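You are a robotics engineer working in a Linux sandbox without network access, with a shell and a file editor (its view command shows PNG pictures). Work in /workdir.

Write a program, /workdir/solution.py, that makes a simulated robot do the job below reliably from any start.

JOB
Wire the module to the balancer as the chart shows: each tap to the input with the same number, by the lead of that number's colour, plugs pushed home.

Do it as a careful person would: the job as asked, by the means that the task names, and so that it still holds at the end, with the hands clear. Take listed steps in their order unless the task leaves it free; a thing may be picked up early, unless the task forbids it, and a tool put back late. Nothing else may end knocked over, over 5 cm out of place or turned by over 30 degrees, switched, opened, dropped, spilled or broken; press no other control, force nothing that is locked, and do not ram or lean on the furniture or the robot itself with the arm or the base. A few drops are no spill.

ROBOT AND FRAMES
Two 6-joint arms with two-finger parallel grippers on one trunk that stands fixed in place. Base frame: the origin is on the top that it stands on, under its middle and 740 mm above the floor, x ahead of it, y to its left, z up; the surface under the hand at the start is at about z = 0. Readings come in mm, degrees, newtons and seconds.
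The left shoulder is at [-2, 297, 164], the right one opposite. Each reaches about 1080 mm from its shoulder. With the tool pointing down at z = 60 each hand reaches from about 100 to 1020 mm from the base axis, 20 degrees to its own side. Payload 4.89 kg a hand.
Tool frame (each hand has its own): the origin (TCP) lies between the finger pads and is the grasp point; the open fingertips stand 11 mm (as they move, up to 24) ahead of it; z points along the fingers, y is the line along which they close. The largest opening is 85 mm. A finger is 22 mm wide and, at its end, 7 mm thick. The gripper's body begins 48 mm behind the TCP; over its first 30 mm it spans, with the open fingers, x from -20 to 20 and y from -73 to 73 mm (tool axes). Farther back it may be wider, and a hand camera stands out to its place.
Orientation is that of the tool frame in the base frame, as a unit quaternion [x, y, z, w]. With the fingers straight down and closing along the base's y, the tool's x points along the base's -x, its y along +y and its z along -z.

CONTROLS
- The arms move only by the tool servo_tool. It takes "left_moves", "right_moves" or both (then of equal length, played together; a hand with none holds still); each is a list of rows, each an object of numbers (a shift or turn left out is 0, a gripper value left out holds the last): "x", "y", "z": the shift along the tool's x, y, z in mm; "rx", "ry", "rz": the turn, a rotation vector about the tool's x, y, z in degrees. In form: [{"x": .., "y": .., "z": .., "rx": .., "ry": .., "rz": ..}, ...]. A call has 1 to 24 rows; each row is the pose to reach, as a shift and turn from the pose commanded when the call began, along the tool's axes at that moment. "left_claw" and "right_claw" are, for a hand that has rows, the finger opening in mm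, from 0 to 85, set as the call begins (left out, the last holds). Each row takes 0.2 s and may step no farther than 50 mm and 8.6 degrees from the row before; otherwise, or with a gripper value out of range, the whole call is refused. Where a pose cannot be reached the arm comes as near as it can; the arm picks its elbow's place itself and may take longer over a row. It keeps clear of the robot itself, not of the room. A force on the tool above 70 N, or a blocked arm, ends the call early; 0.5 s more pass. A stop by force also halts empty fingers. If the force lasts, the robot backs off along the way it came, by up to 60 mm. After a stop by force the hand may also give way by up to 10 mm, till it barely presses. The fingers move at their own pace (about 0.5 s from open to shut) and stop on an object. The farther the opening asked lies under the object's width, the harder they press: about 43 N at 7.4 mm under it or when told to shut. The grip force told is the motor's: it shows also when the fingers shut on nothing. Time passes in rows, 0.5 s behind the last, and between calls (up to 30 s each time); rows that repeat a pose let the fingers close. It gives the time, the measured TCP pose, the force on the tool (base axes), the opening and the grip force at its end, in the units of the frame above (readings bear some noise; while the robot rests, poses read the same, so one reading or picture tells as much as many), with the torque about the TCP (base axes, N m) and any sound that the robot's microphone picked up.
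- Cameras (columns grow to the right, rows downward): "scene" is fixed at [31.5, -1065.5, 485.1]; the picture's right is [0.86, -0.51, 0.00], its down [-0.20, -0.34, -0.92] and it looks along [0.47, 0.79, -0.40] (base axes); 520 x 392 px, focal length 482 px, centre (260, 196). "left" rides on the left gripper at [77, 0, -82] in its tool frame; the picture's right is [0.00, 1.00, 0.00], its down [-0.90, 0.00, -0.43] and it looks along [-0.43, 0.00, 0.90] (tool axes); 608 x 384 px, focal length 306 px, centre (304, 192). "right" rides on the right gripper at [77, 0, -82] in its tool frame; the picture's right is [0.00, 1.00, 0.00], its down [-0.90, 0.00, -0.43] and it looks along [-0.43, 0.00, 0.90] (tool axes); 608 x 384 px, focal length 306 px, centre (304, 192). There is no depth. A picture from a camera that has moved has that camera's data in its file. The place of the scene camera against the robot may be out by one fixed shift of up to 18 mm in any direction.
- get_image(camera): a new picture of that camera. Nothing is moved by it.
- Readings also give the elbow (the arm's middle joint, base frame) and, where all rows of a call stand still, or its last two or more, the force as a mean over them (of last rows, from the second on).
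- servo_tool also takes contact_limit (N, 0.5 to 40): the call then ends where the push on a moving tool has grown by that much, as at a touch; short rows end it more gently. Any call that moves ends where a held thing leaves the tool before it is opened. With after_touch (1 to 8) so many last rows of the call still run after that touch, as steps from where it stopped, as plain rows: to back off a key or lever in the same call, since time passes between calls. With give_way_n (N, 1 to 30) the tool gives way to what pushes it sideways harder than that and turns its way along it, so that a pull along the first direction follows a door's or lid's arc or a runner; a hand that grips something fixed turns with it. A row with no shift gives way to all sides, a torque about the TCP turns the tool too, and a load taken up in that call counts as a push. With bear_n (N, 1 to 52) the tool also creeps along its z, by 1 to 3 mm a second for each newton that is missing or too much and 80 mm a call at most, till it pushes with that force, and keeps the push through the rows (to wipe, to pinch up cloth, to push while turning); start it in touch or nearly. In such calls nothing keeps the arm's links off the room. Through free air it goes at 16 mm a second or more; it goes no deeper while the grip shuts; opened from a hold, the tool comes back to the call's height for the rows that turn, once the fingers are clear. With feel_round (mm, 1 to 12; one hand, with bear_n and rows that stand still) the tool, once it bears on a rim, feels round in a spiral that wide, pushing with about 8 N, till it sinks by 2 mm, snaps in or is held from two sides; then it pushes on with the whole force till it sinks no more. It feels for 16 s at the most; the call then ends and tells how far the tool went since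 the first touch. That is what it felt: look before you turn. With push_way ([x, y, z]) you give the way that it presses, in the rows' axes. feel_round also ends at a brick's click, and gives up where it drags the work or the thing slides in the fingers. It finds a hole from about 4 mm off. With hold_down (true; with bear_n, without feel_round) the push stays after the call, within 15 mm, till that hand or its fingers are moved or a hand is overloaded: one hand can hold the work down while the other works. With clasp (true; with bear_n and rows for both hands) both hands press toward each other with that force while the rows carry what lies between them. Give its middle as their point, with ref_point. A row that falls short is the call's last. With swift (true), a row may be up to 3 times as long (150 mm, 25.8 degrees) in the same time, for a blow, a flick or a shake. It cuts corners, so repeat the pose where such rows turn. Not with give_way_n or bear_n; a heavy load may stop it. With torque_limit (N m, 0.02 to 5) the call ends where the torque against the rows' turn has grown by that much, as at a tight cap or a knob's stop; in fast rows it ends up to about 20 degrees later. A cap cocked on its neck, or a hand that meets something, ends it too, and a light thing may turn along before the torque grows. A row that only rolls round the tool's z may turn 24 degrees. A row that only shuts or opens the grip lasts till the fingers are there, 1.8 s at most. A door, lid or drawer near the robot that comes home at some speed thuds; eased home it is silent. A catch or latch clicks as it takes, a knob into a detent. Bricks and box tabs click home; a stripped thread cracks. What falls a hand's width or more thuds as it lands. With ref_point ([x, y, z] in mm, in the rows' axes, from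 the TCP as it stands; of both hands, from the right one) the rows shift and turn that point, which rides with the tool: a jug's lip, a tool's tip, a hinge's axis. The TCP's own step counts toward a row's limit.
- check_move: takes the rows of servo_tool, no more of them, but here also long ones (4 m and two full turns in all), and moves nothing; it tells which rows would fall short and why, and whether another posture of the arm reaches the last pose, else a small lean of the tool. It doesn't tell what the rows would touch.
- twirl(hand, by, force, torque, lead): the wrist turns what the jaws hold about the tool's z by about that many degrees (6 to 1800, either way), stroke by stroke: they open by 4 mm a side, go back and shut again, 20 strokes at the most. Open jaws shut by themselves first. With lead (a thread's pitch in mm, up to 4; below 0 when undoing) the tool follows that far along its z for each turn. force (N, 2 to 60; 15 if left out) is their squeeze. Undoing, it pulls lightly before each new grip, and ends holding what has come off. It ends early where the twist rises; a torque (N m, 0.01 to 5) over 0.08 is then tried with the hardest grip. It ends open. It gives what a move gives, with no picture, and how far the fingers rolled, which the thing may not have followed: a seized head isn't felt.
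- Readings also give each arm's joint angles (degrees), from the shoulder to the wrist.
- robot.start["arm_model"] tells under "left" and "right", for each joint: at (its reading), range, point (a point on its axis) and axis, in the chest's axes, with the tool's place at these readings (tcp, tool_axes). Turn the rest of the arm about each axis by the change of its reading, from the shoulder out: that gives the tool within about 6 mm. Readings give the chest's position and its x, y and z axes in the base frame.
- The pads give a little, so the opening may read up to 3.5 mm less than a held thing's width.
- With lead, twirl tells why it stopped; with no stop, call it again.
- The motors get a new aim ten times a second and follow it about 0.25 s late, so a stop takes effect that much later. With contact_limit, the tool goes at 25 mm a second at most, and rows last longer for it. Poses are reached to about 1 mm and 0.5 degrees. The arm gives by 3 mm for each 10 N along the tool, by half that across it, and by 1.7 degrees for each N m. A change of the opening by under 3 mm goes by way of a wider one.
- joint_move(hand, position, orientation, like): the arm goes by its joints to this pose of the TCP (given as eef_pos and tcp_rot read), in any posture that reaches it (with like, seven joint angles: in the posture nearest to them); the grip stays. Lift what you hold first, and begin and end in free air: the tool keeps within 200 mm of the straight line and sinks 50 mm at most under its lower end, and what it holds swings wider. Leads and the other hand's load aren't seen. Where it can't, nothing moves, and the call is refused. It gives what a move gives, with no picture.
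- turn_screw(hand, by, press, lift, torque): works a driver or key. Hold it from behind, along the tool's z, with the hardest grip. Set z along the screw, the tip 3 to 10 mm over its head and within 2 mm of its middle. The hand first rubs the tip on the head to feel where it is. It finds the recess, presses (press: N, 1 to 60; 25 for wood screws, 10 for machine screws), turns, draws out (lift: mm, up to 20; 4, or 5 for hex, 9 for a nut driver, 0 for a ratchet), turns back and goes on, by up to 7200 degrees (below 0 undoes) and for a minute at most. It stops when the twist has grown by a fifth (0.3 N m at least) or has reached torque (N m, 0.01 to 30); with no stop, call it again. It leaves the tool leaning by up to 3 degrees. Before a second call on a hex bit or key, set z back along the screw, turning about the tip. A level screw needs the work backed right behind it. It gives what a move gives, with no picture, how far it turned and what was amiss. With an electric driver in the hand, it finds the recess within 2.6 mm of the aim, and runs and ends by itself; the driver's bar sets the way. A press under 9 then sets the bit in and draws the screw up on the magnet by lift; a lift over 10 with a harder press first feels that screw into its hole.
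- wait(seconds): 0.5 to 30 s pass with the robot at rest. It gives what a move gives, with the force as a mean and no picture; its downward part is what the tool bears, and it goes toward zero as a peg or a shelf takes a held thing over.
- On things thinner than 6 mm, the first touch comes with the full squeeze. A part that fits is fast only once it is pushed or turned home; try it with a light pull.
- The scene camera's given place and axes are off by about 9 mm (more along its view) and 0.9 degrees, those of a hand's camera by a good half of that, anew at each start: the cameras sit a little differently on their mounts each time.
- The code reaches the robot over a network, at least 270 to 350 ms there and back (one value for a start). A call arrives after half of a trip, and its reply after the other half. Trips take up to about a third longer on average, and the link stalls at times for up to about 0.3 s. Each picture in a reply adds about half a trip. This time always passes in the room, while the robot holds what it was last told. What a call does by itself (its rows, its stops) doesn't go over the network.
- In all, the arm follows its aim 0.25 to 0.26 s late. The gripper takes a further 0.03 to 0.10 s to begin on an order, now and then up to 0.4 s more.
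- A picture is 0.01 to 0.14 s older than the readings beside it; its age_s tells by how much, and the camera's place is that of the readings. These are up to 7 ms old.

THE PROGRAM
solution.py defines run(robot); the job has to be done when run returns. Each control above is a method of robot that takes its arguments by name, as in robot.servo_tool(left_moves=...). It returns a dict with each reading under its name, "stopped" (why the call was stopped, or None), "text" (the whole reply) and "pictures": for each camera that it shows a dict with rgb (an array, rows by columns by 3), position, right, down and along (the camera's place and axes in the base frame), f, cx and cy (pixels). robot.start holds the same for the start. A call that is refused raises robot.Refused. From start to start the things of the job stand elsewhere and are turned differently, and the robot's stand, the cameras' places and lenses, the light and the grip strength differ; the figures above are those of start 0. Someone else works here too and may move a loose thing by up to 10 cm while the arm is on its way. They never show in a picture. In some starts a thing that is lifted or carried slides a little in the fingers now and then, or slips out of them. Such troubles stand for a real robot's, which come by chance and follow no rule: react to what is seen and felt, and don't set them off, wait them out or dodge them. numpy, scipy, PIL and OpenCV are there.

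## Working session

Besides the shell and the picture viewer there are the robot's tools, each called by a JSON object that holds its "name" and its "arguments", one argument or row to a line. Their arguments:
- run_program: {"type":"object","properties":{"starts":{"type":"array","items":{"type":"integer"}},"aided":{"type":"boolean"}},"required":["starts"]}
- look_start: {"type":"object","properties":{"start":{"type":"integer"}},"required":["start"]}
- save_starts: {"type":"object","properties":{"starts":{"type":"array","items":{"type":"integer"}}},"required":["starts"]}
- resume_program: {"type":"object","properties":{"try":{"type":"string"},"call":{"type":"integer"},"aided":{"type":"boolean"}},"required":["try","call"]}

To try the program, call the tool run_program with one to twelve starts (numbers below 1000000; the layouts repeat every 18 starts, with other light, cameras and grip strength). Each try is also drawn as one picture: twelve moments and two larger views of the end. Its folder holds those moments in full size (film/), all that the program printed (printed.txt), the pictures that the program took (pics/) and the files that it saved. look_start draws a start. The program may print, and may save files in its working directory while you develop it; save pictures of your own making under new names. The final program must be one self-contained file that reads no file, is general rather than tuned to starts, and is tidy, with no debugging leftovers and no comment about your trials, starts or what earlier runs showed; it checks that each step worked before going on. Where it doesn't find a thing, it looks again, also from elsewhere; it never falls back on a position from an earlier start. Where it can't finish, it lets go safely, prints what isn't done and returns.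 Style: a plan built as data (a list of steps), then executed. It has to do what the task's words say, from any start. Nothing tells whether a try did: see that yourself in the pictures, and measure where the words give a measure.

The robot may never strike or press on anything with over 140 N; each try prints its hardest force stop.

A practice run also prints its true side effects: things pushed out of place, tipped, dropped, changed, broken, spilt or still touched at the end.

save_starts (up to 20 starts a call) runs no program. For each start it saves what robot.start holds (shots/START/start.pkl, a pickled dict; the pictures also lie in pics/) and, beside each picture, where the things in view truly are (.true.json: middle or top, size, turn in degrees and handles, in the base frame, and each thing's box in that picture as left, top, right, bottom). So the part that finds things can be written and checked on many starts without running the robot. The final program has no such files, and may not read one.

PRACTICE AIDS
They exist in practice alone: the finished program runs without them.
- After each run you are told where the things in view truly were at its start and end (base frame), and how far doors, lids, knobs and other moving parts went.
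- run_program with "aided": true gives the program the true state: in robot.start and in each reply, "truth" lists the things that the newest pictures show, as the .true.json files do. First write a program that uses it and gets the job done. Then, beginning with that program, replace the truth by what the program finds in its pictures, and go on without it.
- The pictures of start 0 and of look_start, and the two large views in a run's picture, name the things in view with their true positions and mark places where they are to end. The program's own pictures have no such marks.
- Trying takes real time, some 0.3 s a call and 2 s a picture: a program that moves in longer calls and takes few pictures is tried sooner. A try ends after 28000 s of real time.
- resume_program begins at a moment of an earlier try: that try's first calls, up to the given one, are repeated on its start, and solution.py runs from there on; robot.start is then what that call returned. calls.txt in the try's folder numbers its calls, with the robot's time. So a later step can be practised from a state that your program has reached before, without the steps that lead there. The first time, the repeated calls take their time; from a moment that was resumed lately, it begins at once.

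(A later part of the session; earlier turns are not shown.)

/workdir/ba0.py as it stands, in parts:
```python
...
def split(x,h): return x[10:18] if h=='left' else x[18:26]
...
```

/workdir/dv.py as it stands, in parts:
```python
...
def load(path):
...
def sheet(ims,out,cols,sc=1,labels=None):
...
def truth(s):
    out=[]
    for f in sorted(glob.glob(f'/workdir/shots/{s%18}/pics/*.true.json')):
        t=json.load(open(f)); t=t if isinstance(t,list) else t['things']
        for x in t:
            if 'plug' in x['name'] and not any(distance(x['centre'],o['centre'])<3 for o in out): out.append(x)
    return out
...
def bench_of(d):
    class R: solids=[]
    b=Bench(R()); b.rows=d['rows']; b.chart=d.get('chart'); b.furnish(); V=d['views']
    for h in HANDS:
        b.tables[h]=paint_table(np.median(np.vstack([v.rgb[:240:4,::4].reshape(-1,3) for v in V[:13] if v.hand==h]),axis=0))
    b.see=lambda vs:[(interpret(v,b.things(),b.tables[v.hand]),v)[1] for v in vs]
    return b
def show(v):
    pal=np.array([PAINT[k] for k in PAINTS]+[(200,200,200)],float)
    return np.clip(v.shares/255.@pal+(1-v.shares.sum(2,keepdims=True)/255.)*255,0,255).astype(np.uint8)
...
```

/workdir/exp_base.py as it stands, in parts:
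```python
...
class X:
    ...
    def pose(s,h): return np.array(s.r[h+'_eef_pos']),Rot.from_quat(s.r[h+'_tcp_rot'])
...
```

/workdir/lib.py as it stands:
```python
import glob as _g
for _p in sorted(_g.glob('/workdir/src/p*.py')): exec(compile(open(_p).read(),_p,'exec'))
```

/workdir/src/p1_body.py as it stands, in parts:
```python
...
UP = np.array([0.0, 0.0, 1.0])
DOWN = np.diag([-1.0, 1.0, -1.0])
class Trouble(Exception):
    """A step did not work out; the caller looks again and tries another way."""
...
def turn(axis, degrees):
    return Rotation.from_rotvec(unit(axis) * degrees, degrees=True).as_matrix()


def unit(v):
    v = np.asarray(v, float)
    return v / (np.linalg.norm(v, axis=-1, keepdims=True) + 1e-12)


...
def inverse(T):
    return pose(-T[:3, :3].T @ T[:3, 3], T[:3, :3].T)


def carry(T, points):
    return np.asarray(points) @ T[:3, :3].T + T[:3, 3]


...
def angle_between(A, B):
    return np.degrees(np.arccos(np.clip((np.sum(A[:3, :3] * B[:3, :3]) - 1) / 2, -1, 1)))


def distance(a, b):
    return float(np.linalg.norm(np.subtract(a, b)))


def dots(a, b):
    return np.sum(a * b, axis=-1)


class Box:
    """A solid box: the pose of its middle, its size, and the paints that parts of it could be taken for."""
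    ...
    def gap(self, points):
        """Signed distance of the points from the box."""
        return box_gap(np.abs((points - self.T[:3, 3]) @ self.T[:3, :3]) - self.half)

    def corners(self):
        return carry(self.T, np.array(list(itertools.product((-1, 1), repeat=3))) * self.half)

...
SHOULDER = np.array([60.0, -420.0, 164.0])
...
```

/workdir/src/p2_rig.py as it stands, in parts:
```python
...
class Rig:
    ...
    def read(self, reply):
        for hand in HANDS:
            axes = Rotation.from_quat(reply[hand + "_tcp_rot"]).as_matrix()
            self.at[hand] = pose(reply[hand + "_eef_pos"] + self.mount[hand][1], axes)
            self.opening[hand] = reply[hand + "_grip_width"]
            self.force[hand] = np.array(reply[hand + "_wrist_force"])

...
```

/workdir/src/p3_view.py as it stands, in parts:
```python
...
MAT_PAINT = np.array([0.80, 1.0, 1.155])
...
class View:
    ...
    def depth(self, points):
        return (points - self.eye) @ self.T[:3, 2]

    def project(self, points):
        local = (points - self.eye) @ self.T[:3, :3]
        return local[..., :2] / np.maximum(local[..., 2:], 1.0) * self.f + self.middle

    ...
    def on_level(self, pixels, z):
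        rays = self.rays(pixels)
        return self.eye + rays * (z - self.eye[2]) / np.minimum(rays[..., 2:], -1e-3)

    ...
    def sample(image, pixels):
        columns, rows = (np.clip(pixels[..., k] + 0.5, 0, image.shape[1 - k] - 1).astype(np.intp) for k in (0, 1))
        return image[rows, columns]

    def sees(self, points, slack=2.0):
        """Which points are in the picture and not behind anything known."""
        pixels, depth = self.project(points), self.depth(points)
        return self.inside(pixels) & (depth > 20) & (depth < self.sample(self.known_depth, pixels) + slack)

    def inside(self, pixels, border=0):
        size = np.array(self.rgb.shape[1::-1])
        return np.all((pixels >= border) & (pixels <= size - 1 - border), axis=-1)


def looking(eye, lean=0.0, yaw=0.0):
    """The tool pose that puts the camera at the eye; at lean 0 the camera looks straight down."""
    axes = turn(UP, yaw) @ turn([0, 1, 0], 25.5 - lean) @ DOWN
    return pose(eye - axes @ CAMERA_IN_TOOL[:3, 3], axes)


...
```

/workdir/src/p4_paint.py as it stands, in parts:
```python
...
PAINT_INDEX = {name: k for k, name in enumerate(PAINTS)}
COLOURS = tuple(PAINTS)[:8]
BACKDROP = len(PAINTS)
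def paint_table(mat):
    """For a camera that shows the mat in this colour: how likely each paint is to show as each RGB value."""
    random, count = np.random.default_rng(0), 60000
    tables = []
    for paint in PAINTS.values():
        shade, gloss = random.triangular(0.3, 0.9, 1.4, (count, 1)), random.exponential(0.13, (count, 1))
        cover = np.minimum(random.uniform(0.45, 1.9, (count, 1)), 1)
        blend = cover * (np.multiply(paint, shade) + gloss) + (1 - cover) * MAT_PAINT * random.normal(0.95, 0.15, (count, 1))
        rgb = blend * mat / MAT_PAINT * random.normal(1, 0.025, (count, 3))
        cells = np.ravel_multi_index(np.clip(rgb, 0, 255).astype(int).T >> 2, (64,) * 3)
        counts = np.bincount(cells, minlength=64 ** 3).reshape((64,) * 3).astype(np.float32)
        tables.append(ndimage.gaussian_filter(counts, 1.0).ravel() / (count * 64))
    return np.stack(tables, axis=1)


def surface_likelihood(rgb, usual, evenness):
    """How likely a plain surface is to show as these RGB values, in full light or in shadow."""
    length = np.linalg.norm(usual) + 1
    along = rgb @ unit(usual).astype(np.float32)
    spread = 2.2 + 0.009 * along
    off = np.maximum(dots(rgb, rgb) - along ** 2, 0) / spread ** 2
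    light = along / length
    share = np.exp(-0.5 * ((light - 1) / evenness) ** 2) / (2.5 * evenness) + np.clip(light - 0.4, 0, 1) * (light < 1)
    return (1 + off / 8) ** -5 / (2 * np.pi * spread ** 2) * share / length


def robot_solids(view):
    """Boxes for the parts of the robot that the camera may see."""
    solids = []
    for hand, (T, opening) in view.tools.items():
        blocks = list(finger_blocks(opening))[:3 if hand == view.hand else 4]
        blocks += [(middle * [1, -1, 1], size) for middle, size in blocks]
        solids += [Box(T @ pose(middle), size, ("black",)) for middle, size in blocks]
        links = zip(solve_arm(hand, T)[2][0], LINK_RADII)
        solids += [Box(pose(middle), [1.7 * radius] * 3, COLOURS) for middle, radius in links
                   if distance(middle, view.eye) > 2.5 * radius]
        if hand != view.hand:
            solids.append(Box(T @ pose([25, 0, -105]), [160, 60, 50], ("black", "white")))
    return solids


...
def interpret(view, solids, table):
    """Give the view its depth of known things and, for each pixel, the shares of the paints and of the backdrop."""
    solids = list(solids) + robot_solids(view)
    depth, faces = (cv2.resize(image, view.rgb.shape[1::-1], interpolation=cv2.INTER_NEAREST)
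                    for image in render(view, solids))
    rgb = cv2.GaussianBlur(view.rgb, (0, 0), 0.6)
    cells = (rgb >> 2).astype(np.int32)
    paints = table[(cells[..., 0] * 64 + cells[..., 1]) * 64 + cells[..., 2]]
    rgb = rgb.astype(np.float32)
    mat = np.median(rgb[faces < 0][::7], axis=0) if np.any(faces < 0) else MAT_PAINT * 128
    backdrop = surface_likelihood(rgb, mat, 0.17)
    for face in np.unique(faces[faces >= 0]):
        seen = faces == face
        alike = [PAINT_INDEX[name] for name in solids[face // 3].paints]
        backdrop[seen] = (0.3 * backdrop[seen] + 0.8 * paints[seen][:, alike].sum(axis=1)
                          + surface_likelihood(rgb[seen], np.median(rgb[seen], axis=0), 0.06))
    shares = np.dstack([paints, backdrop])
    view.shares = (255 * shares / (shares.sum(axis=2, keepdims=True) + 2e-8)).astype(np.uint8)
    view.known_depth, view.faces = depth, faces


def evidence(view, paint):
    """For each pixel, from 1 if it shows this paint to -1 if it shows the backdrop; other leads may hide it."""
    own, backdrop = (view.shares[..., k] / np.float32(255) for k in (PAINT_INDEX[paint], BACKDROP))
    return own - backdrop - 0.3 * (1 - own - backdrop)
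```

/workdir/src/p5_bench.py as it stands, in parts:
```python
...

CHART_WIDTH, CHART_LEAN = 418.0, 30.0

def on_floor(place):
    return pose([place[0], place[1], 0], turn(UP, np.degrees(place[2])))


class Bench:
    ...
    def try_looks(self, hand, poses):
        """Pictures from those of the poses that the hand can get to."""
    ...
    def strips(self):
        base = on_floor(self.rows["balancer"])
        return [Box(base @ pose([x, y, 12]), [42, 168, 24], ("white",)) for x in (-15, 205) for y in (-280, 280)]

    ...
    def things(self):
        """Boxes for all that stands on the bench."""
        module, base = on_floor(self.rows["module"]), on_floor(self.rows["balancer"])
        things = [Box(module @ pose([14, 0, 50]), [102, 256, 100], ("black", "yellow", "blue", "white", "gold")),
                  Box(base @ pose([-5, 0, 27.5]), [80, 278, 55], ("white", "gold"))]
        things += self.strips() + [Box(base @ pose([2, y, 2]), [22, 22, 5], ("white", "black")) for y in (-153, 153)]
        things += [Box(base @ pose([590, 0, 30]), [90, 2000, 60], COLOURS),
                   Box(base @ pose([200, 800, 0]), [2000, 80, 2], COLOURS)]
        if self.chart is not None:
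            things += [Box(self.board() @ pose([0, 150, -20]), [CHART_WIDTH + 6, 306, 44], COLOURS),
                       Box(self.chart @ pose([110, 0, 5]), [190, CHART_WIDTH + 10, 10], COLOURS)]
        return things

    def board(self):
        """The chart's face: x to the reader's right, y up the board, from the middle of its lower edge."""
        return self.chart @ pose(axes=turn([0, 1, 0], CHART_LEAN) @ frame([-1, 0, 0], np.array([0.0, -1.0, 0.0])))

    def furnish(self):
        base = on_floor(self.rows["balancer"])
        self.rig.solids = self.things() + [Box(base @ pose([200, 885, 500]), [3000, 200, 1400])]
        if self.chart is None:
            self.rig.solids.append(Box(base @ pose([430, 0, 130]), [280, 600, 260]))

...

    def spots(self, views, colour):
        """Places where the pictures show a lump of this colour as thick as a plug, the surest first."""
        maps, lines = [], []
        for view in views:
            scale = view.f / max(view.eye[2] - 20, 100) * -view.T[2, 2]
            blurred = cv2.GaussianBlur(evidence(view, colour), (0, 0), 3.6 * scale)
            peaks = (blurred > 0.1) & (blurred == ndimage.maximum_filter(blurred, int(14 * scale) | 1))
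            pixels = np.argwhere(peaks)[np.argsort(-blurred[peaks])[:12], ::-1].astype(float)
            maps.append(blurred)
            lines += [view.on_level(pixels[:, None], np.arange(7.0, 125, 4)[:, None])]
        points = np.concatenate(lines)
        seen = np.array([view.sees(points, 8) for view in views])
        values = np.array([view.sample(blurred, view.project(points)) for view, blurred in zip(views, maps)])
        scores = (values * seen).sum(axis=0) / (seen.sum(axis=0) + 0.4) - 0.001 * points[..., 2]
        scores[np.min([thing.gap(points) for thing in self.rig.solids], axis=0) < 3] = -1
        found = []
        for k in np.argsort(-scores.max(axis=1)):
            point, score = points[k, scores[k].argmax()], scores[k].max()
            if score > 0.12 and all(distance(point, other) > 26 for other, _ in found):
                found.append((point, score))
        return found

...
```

```bash
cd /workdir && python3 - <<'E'
p=open('src/p5_bench.py').read()
p=p.replace("CHART_WIDTH, CHART_LEAN = 418.0, 30.0","CHART_WIDTH, CHART_LEAN, STRIPE_PITCH = 423.0, 30.0, 49.0")
p=p.replace('''    def spots(self''','''    def chart_place(self, view):
        """The pose of the middle of the chart's lower edge, from the corners of its white margin, or None."""
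        image = (view.rgb + 1.0) * MAT_PAINT / view.mat
        plain = (np.abs(image[..., 0] / image[..., 2] - 1.02) < 0.14) & (image.sum(axis=2) > 2.4)
        plain = cv2.morphologyEx(plain.astype(np.uint8), cv2.MORPH_OPEN, np.ones((13, 13), np.uint8))
        places = view.on_level(np.argwhere(plain)[:, ::-1].astype(float), 0)
        ahead = places[:, :2] - self.rows["balancer"][:2]
        places = places[(ahead[:, 0] > 255) & (np.abs(ahead[:, 1]) < 420) & view.sees(places, -3)]
        if len(places) == 0:
            return None
        left, right = (places[np.argmin(places[:, 0] + k * places[:, 1])] for k in (-0.5, 0.5))
        if abs(distance(left, right) - CHART_WIDTH) > 14:
            return None
        return on_floor([*(left + right)[:2] / 2, np.arctan2(right[0] - left[0], left[1] - right[1])])

    def read_chart(self):
        """Find the chart and give the colours of its stripes, number 1 first."""
        x, y = self.rows["balancer"][:2]
        hand = "left" if y > 0 else "right"
        for shift, lean in (([200, 0, 480], 34), ([230, 60, 430], 34), ([230, -60, 430], 34), ([140, 0, 520], 38)):
            for view in self.try_looks(hand, [looking(np.add([x, y, 0.0], shift), lean)]):
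                self.chart = self.chart_place(view)
                if self.chart is None:
                    continue
                stripes = [[[(k - 3.5) * STRIPE_PITCH, up, 0] for up in range(122, 196, 4)] for k in range(8)]
                rgb = view.sample(view.rgb, view.project(carry(self.board(), np.array(stripes))))
                likely = paint_likelihoods(self.tables[hand], rgb)[..., :8] + 1e-9
                shares = (likely / likely.sum(axis=2, keepdims=True)).mean(axis=1)
                numbers, colours = linear_sum_assignment(-shares)
                if np.sort(shares[numbers, colours])[1] > 0.35:
                    self.furnish()
                    return [COLOURS[k] for k in colours]
        raise Trouble("the chart could not be read")

    def spots(self''')
open('src/p5_bench.py','w').write(p)
p=open('src/p4_paint.py').read()
p=p.replace('''    cells = (rgb >> 2).astype(np.int32)
    paints = table[(cells[..., 0] * 64 + cells[..., 1]) * 64 + cells[..., 2]]
''','''    paints = paint_likelihoods(table, rgb)
''').replace('''def surface_likelihood''','''def paint_likelihoods(table, rgb):
    cells = (rgb >> 2).astype(np.int32)
    return table[(cells[..., 0] * 64 + cells[..., 1]) * 64 + cells[..., 2]]


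def surface_likelihood''')
open('src/p4_paint.py','w').write(p)
p=open('dv.py').read().replace("    return b\n","""    v=b.see([v for v in V if v.tag=='chart'][:1])
    if v and b.chart is None:
        b.try_looks=lambda h,P:v
        try: b.order=b.read_chart()
        except Trouble as t: b.order=t
    return b
def groups(d):
    G={}
    for v in d['views']:
        if isinstance(v.tag,tuple): G.setdefault(v.tag[:2],[]).append(v)
    return G
def crop(v,im,P,mm=45,size=180):
    c=v.project(P); s=size/(2*mm*v.f/v.depth(P)); M=np.array([[s,0,size/2-s*c[0]],[0,s,size/2-s*c[1]]])
    return cv2.warpAffine(im,M,(size,size),flags=cv2.INTER_CUBIC),M
""")
open('dv.py','w').write(p)
E
python3 -c "
from dv import *
ims=[];lab=[]
for s in (0,3,4,5,12,14,16,17):
  d=load(f'runs/010_start{s}/data.pkl'); b=bench_of(d); print(s,b.order==list(COLOURS) or b.order,b.chart[:2,3] if b.chart is not None else None)
  G=groups(d)
  for key in {0:[('white',0),('white',1),('black',0),('yellow',0)],12:[('white',0),('white',1)],17:[('brown',0),('blue',0)],5:[('white',1),('red',0)],14:[('black',0),('orange',0)]}.get(s,[]):
    V=b.see(G.get(key,[]))
    ims+=[crop(v,v.rgb,v.tag[2],40,150)[0] for v in V]+[crop(v,show(v),v.tag[2],40,150)[0] for v in V]; lab+=[f'{s} {key}']+['']*(2*len(V)-1)
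sheet(ims,'v/a.png',12,1,lab)
"
```

```text
0 True [ 618.84 -135.09]
3 True [609.23 -20.06]
4 True [620.7  164.82]
5 True [565.14  14.75]
12 True [590.65 262.51]
14 True [609.49 -45.35]
16 True [ 615.24 -105.56]
17 True [565.95 -50.31]
```

View /workdir/v/a.png

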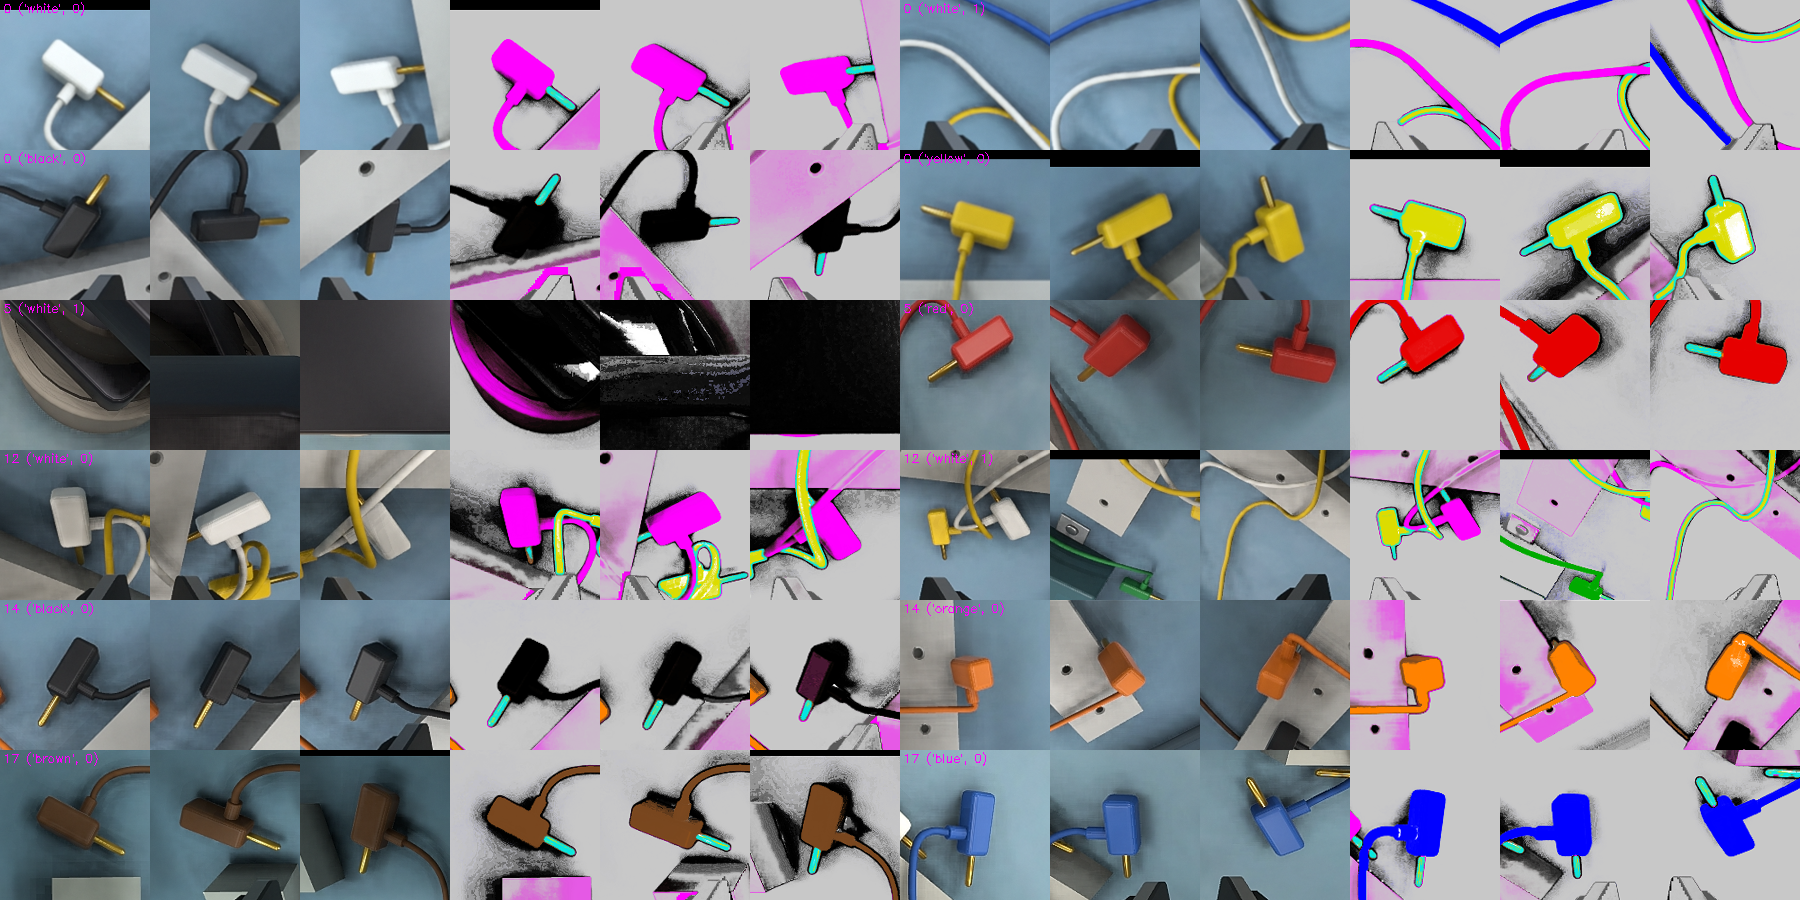

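```bash
cd /workdir && python3 - <<'E'
p=open('src/p4_paint.py').read()
p=p.replace("random.triangular(0.3, 0.9, 1.4, (count, 1))","random.triangular(0.3, 0.85, 1.7, (count, 1))")
p=p.replace("cover = np.minimum(random.uniform(0.45, 1.9, (count, 1)), 1)","cover = np.minimum(random.uniform(0.5, 2.5, (count, 1)), 1)")
p=p.replace("+ np.clip(light - 0.4, 0, 1) * (light < 1)","+ np.clip(4 * light - 1.2, 0, 0.9) * (light < 1)")
open('src/p4_paint.py','w').write(p)
E
python3 -c "
from dv import *
ims=[];lab=[]
for s,P in ((0,(260,-501,40)),(12,(480,-101,40)),(5,(430,-251,40)),(17,(210,-351,40)),(14,(480,-301,40)),(16,(260,-401,40))):
  d=load(f'runs/010_start{s}/data.pkl'); b=bench_of(d); P=np.array(P,float)
  V=[v for v in d['views'] if v.inside(v.project(P),25) and v.depth(P)>50 and v.project(P)[1]<270]; V.sort(key=lambda v:distance(v.eye,P)); V=b.see(V[:4]+[v for v in V if v.tag=='side'][:2])
  ims+=[crop(v,v.rgb,P,40,150)[0] for v in V]+[crop(v,show(v),P,40,150)[0] for v in V]; lab+=[f'{s}']+['']*(2*len(V)-1)
sheet(ims,'v/a.png',12,1,lab)
"
```

```text
(no output)
```

View /workdir/v/a.png

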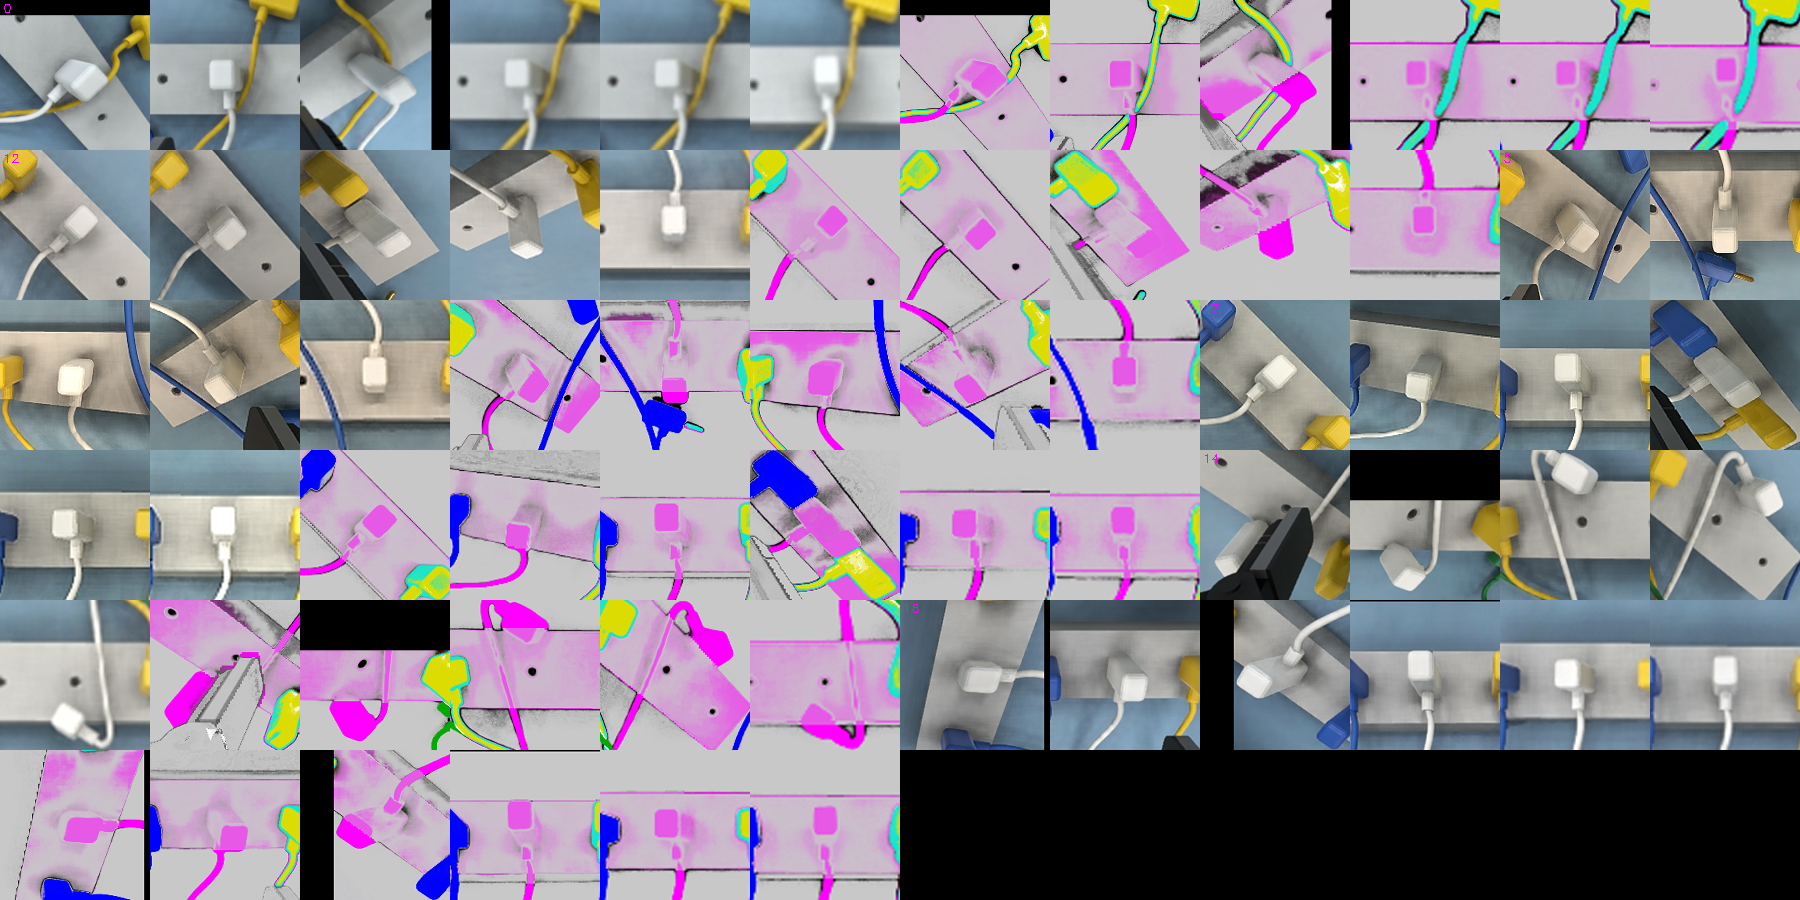

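```bash
cd /workdir && python3 - <<'E'
p=open('src/p4_paint.py').read()
p=p.replace("    return np.stack(tables, axis=1)\n","    return np.minimum(np.stack(tables, axis=1), 6e-5)\n")
a=p.index('def surface_likelihood'); b=p.index('def robot_solids')
p=p[:a]+'''def surface_likelihood(rgb, usual, seen, reach, evenness):
    """How likely a plain surface is to show as each pixel, whether lit like its surroundings or in shadow."""
    along = rgb @ unit(usual).astype(np.float32)
    spread = 2.2 + 0.009 * along
    off = np.maximum(dots(rgb, rgb) - along ** 2, 0) / spread ** 2
    length = np.linalg.norm(usual) + 1
    plain = (seen & (off < 12) & (along > 0.5 * length)).astype(np.float32)
    local = (cv2.blur(along * plain, (reach, reach)) + 0.02 * length) / (cv2.blur(plain, (reach, reach)) + 0.02)
    light = along / local
    share = np.exp(-0.5 * ((light - 1) / evenness) ** 2) / (2.5 * evenness) + np.clip(4 * light - 1.5, 0, 1) * (light < 1)
    return (1 + off / 8) ** -5 / (2 * np.pi * spread ** 2) * share / local


'''+p[b:]
a=p.index('    mat = np.median(rgb[faces < 0]'); b=p.index('    shares = np.dstack')
p=p[:a]+'''    on_mat = faces < 0
    mat = np.median(rgb[on_mat][::7], axis=0) if on_mat.mean() > 0.3 else view.mat
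    backdrop = surface_likelihood(rgb, mat, on_mat, 61, 0.14)
    for face, window in enumerate(ndimage.find_objects(faces + 1)):
        if window is not None:
            seen = faces[window] == face
            reach = int(np.clip(36 * view.f / np.median(depth[window][seen]), 9, 99)) | 1
            plain = surface_likelihood(rgb[window], np.median(rgb[window][seen], axis=0), seen, reach, 0.055)
            alike = paints[window][..., [PAINT_INDEX[name] for name in solids[face // 3].paints]].sum(axis=2)
            backdrop[window][seen] = (0.3 * backdrop[window] + 0.8 * alike + plain)[seen]
'''+p[b:]
p=p.replace("view.known_depth, view.faces = depth, faces","view.known_depth = depth")
a=p.index('def evidence')
p=p[:a]+'''def evidence(view, paint):
    """For each pixel, from 1 if it shows this paint to -1 if it shows the backdrop; near 0 where it cannot be told."""
    own, backdrop = (view.shares[..., k] / np.float32(255) for k in (PAINT_INDEX[paint], BACKDROP))
    value = own - backdrop - 0.3 * (1 - own - backdrop)
    return np.where(np.isfinite(view.known_depth) & (own > 0.03), np.maximum(value, np.float32(-0.1)), value)
'''
open('src/p4_paint.py','w').write(p)
p=open('src/p5_bench.py').read()
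p=p.replace('''[42, 168, 24], ("white",))''','''[42, 168, 24])''')
p=p.replace('''        if self.chart is not None:
            things +=''','''        if self.chart is not None:
            things +=''')
p=p.replace('''        scores[np.min([thing.gap(points) for thing in self.rig.solids], axis=0) < 3] = -1
''','''        scores[np.min([thing.gap(points) for thing in self.rig.solids], axis=0) < 3] = -1
        scores[np.hypot(points[..., 0] - SHOULDER[0], np.abs(points[..., 1]) + SHOULDER[1]) < 84] = -1
''')
open('src/p5_bench.py','w').write(p)
E
cat > src/p6_plug.py <<'E'


# ---------------------------------------------------------------- plugs

# A plug's frame: the origin is in the middle of its body, z runs along the pin and x along the lead's boot.
BODY = np.array([7.5, 6.5, 16.0])
PIN_TIP, BOOT_AT, LEAD_LENGTH = 34.0, 8.0, 365.0
PIN_POINTS = np.array([[0, 0, z] for z in np.linspace(18, 32.5, 6)])
BOOT_POINTS = np.array([[x, 0, BOOT_AT] for x in np.linspace(9, 21.5, 6)])
OUTLINE = np.vstack([Box(np.eye(4), 2 * BODY - 1.4).corners(), [[17, 0, BOOT_AT], [0, 0, PIN_TIP]]])
LOOK_ALIKE_TURNS = [pose(axes=turn([1, 0, 0], flip) @ turn(UP, roll)) for flip in (0, 180) for roll in (0, 90, 180, 270)]


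def body_samples():
    """Points on the three faces and nine edges that an eye on the plug's positive side sees, with axis and extent."""
    cells = [(np.arange(count) + 0.5) / count * 2 - 1 for count in (4, 4, 8)]
    faces, edges = [], []
    for axis in range(3):
        grid = list(itertools.product(*(cells[k] if k != axis else [1] for k in range(3))))
        area = 4 * BODY.prod() / BODY[axis] / len(grid)
        faces += [(*np.multiply(point, BODY - 0.3), axis, area) for point in grid]
        for signs in ((1, 1), (1, -1), (-1, 1)):
            length = 1.7 * BODY[axis] / len(cells[axis]) * (0.5 if signs == (1, 1) else 1)
            edges += [(*np.insert(np.array(signs, float), axis, 0.85 * t) * (BODY - 0.45), axis, length) for t in cells[axis]]
    return np.array(faces), np.array(edges)


FACE_SAMPLES, EDGE_SAMPLES = body_samples()


class Patch:
    """The part of a view round a point, made ready for scoring poses of a plug of one colour."""

    SIZE, SCALE, DIRECTIONS = 240, 2.0, 12

    def __init__(self, view, colour, point):
        self.view = view
        self.zoom = self.SCALE * view.depth(point) / view.f
        self.origin = self.SIZE / 2 - self.zoom * view.project(point)
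        warp = np.column_stack([np.eye(2) * self.zoom, self.origin])

        def cut(image, outside=0.0, flags=cv2.INTER_LINEAR):
            return cv2.warpAffine(image.astype(np.float32), warp, (self.SIZE,) * 2, flags=flags, borderValue=outside)

        self.known_depth = cut(np.minimum(view.known_depth, 1e4), flags=cv2.INTER_NEAREST)
        regions = [cut(evidence(view, colour)), cut(evidence(view, "gold"))]
        self.regions = {blur: [cv2.GaussianBlur(region, (0, 0), blur * self.SCALE * k) for region, k in zip(regions, (1, 0.7))]
                        for blur in (2.4, 1.1)}
        light = cv2.GaussianBlur(cut(np.log(view.rgb + 20.0), (4.5,) * 3), (0, 0), 0.6 * self.SCALE)
        across, down = (cv2.Sobel(light, -1, *order) * (self.SCALE / 8) for order in ((1, 0), (0, 1)))
        angles = np.arange(self.DIRECTIONS) * np.pi / self.DIRECTIONS
        slopes = np.array([np.linalg.norm(np.cos(a) * down - np.sin(a) * across, axis=2) for a in angles], np.float32)
        slopes = np.maximum(slopes - np.roll(slopes, self.DIRECTIONS // 2, axis=0), 0)
        self.edges = (slopes / (slopes + 0.07)).reshape(-1, self.SIZE)

    def score(self, poses, blur):
        """How well each pose fits, and what a perfect fit would get; both in square mm of the plug's outline."""
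        view = self.view
        eye = np.einsum("nji,nj->ni", poses[:, :3, :3], view.eye - poses[:, :3, 3])
        toward, signs = unit(eye), np.where(eye < 0, -1.0, 1.0)[:, None]
        facing, across = np.abs(toward), np.sqrt(np.maximum(1 - toward ** 2, 0))
        stalks = np.vstack([PIN_POINTS, BOOT_POINTS])
        local = np.concatenate([FACE_SAMPLES[:, :3] * signs, stalks + 0 * signs, EDGE_SAMPLES[:, :3] * signs], axis=1)
        axes = poses[:, :3, :3].transpose(0, 2, 1) @ view.T[:3, :3]
        middle = ((poses[:, :3, 3] - view.eye) @ view.T[:3, :3])[:, None]
        camera = (local @ axes + middle).astype(np.float32)
        pixels = camera[..., :2] / camera[..., 2:] * np.float32(view.f * self.zoom)
        pixels += (view.middle * self.zoom + self.origin).astype(np.float32)
        seen = camera[..., 2] < cv2.remap(self.known_depth, pixels, None, cv2.INTER_NEAREST) + 3

        steps, spread = -stalks / (toward[:, None] + 1e-9), BODY / (facing[:, None] + 1e-9)
        enter, leave = (steps - spread).max(axis=2), (steps + spread).min(axis=2)
        free = enter > leave
        free[:, :6] |= leave[:, :6] < 0
        face_axis, edge_axis = FACE_SAMPLES[:, 3].astype(int), EDGE_SAMPLES[:, 3].astype(int)
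        weights = np.concatenate([FACE_SAMPLES[:, 4] * facing[:, face_axis],
                                  free * np.repeat(across[:, [2, 0]] * [26, 20], 6, axis=1),
                                  2.6 * EDGE_SAMPLES[:, 4] * across[:, edge_axis]], axis=1) * seen

        slant = axes[..., :2] - middle[..., :2] * axes[..., 2:] / middle[..., 2:]
        direction = np.round(np.arctan2(slant[..., 1], slant[..., 0]) * self.DIRECTIONS / np.pi) % self.DIRECTIONS
        n = len(FACE_SAMPLES)
        pixels[:, n + 12:, 1] += direction[:, edge_axis] * self.SIZE
        own, gold = self.regions[blur]
        values = np.concatenate([cv2.remap(image, np.ascontiguousarray(part), None, cv2.INTER_LINEAR) for image, part in
                                 zip((own, gold, own, self.edges), np.split(pixels, [n, n + 6, n + 12], axis=1))], axis=1)
        values[:, n + 12:] -= 0.15
        return (values * weights).sum(axis=1), 0.75 * weights.sum(axis=1)


def jiggled(poses, spread, random):
    """Each pose shifted and turned at random along its own axes; the spread is in mm and degrees."""
    steps = random.normal(size=(len(poses), 6)) * spread * random.uniform(0.2, 1.3, (len(poses), 1))
    change = np.tile(np.eye(4), (len(poses), 1, 1))
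    change[:, :3, :3], change[:, :3, 3] = Rotation.from_rotvec(steps[:, 3:], degrees=True).as_matrix(), steps[:, :3]
    return poses @ change


def climb(score, poses, spreads, tries, random):
    """Improve each pose by random steps.  Gives the poses and their scores, best first."""
    best = score(poses)
    for spread in spreads:
        children = jiggled(np.repeat(poses, tries, axis=0), spread, random).reshape(len(poses), tries, 4, 4)
        scores = score(children.reshape(-1, 4, 4)).reshape(len(poses), tries)
        better = scores.max(axis=1) > best
        poses = np.where(better[:, None, None], children[np.arange(len(poses)), scores.argmax(axis=1)], poses)
        best = np.maximum(best, scores.max(axis=1))
    order = np.argsort(-best)
    return poses[order], best[order]


def shrinking(first, last, count, shape=(1, 1, 1, 4, 4, 7)):
    return np.outer(np.geomspace(first, last, count), shape)


Fit = namedtuple("Fit", "T quality lead")


def fit_plug(views, colour, point, things, holes):
    """The pose of the plug near the point, how well it fits (1 is perfect), and its lead over any other pose."""
    random = np.random.default_rng(1)
    patches = [Patch(view, colour, point) for view in views]
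    things = [thing for thing in things if thing.gap(point) < 45]
    holes = holes[np.linalg.norm(holes - point, axis=1) < 50]

    def score(poses, blur=1.1):
        outline = OUTLINE @ poses[:, :3, :3].transpose(0, 2, 1) + poses[:, None, :3, 3]
        gaps = np.min([outline[..., 2]] + [thing.gap(outline) for thing in things], axis=0)
        for hole in holes:
            gaps[np.linalg.norm(outline[:, -1, :2] - hole[:2], axis=1) < 3, -1] = 0
        sunk = np.maximum(-gaps - 0.8, 0).sum(axis=1)
        return sum(patch.score(poses, blur)[0] for patch in patches) - 6 * len(patches) * sunk

    def rough(poses):
        return score(poses, 2.4)

    poses = np.tile(np.eye(4), (2500, 1, 1))
    poses[:, :3, :3] = Rotation.from_quat(random.normal(size=(2500, 4))).as_matrix()
    poses[:, :3, 3] = point + random.normal(size=(2500, 3)) * 4.5
    upright = [pose(hole + UP * BODY[2], turn(UP, yaw) @ DOWN) for hole in holes for yaw in range(0, 360, 45)]
    poses = np.concatenate([poses[np.argsort(-rough(poses))[:24]], np.reshape(upright, (-1, 4, 4))])
    poses, _ = climb(rough, poses, shrinking(4, 1.5, 6), 10, random)
    poses = np.array([T @ change for T in poses[:3] for change in LOOK_ALIKE_TURNS] + list(poses[3:8]))
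    poses, _ = climb(score, poses, shrinking(2.2, 0.7, 7), 12, random)
    poses = np.array([poses[0] @ change for change in LOOK_ALIKE_TURNS] + list(poses[1:4]))
    poses, scores = climb(score, poses, shrinking(1.2, 0.3, 9), 20, random)
    (T, *_), (best, *_) = climb(score, poses[:2], shrinking(0.6, 0.15, 8), 60, random)
    ideal = sum(patch.score(T[None], 1.1)[1][0] for patch in patches) + 150
    rival = max([s for other, s in zip(poses, scores) if angle_between(other, T) > 45], default=0)
    return Fit(T, best / ideal, (best - rival) / ideal)
E
cat >> dv.py <<'E'
def draw_plug(v,T,P=None,mm=40,size=150,im=None):
    im,M=crop(v,v.rgb if im is None else im,T[:3,3] if P is None else P,mm,size); im=im.copy()
    px=lambda Q:np.round((v.project(carry(T,np.array(Q,float)))@M[:,:2].T+M[:,2])*16).astype(np.int32)
    c=Box(np.eye(4),2*BODY).corners(); eye=carry(inverse(T),v.eye); hid=int(np.argmin(c@np.sign(eye)))
    for i in range(8):
        for j in range(i+1,8):
            if bin(i^j).count('1')==1 and hid not in(i,j): cv2.polylines(im,[px([c[i],c[j]])],False,(255,0,255),1,cv2.LINE_AA,4)
    cv2.polylines(im,[px([[0,0,16],[0,0,34]])],False,(0,255,255),1,cv2.LINE_AA,4); cv2.polylines(im,[px([[7.5,0,8],[20,0,8]])],False,(0,255,0),1,cv2.LINE_AA,4)
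    return im
E
cat > t2.py <<'E'
from dv import *
import time,sys
ims=[];lab=[];errs=[]
for s in map(int,sys.argv[1:]):
  d=load(f'runs/010_start{s}/data.pkl'); b=bench_of(d); tr=truth(s); line=''
  for key,V in groups(d).items():
    b.see(V); t=time.process_time(); sp=[x for x in b.spots(V,key[0]) if distance(x[0][:2],V[0].tag[2][:2])<45]
    if not sp: line+=f'{key} none; '; continue
    f=fit_plug(V,key[0],sp[0][0],b.things(),b.holes()); t=time.process_time()-t
    c=carry(f.T,[0,0,9.]); tt=[x for x in tr if key[0] in x['name'] and distance(x['centre'],c)<25]
    e=(c-tt[0]['centre']) if tt else None
    if tt: errs.append(e)
    line+=f"{key[0]}{key[1]} q{f.quality:.2f} l{f.lead:.2f} "+(f"{np.round(e).astype(int).tolist()} t{np.degrees(np.arccos(abs(f.T[2,2])))-tt[0]['tilt']:.0f}" if tt else '')+'; '
    ims+=[draw_plug(v,f.T,size=150,mm=36) for v in V]; lab+=[f'{s} {key[0]} {f.quality:.2f}']+['']*(len(V)-1)
  print(s,line,round(t,2))
print(np.median(errs,0),np.median(np.abs(errs),0))
sheet(ims,'v/a.png',12,1,lab)
E
python3 t2.py 0 12
```

```text
0 yellow0 q0.71 l0.07 [1, 2, 0] t-4; yellow1 q0.65 l0.13 [0, 1, 1] t3; green0 q0.84 l0.08 ; ('green', 1) none; blue0 q0.88 l0.12 ; blue1 q0.85 l0.08 ; white0 q0.88 l0.09 ; white1 q0.20 l0.02 ; black0 q0.83 l0.11 ; black1 q0.41 l0.03 ; brown0 q0.77 l0.04 [0, 1, 0] t0; brown1 q0.75 l0.06 [2, 1, 0] t-3; red0 q0.88 l0.00 [1, 1, 0] t-2; red1 q0.85 l0.18 [1, 1, 0] t1; orange0 q0.83 l0.01 [1, 0, 0] t-0; orange1 q0.77 l0.19 [1, 1, 1] t1;  0.52
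12 yellow0 q0.75 l0.07 [0, 0, 0] t-1; yellow1 q0.64 l0.16 [-1, -1, 1] t1; green0 q0.86 l0.01 [0, -1, -1] t1; green1 q0.82 l0.06 [1, 0, -1] t-3; blue0 q0.85 l0.08 ; blue1 q0.86 l0.08 ; white0 q0.73 l0.05 ; white1 q0.06 l0.00 ; black0 q0.82 l0.05 ; black1 q0.81 l0.17 [-1, 0, 0] t1; brown0 q0.77 l0.06 [0, 0, 0] t-2; brown1 q0.73 l0.03 [0, 0, 0] t-4; red0 q0.85 l0.05 [0, 0, 0] t-2; red1 q0.88 l0.09 ; orange0 q0.80 l0.08 [-1, 0, 0] t-3; orange1 q0.76 l0.20 [-2, 0, 0] t2;  0.51
[-0.03  0.29 -0.08] [0.6  0.5  0.29]
```

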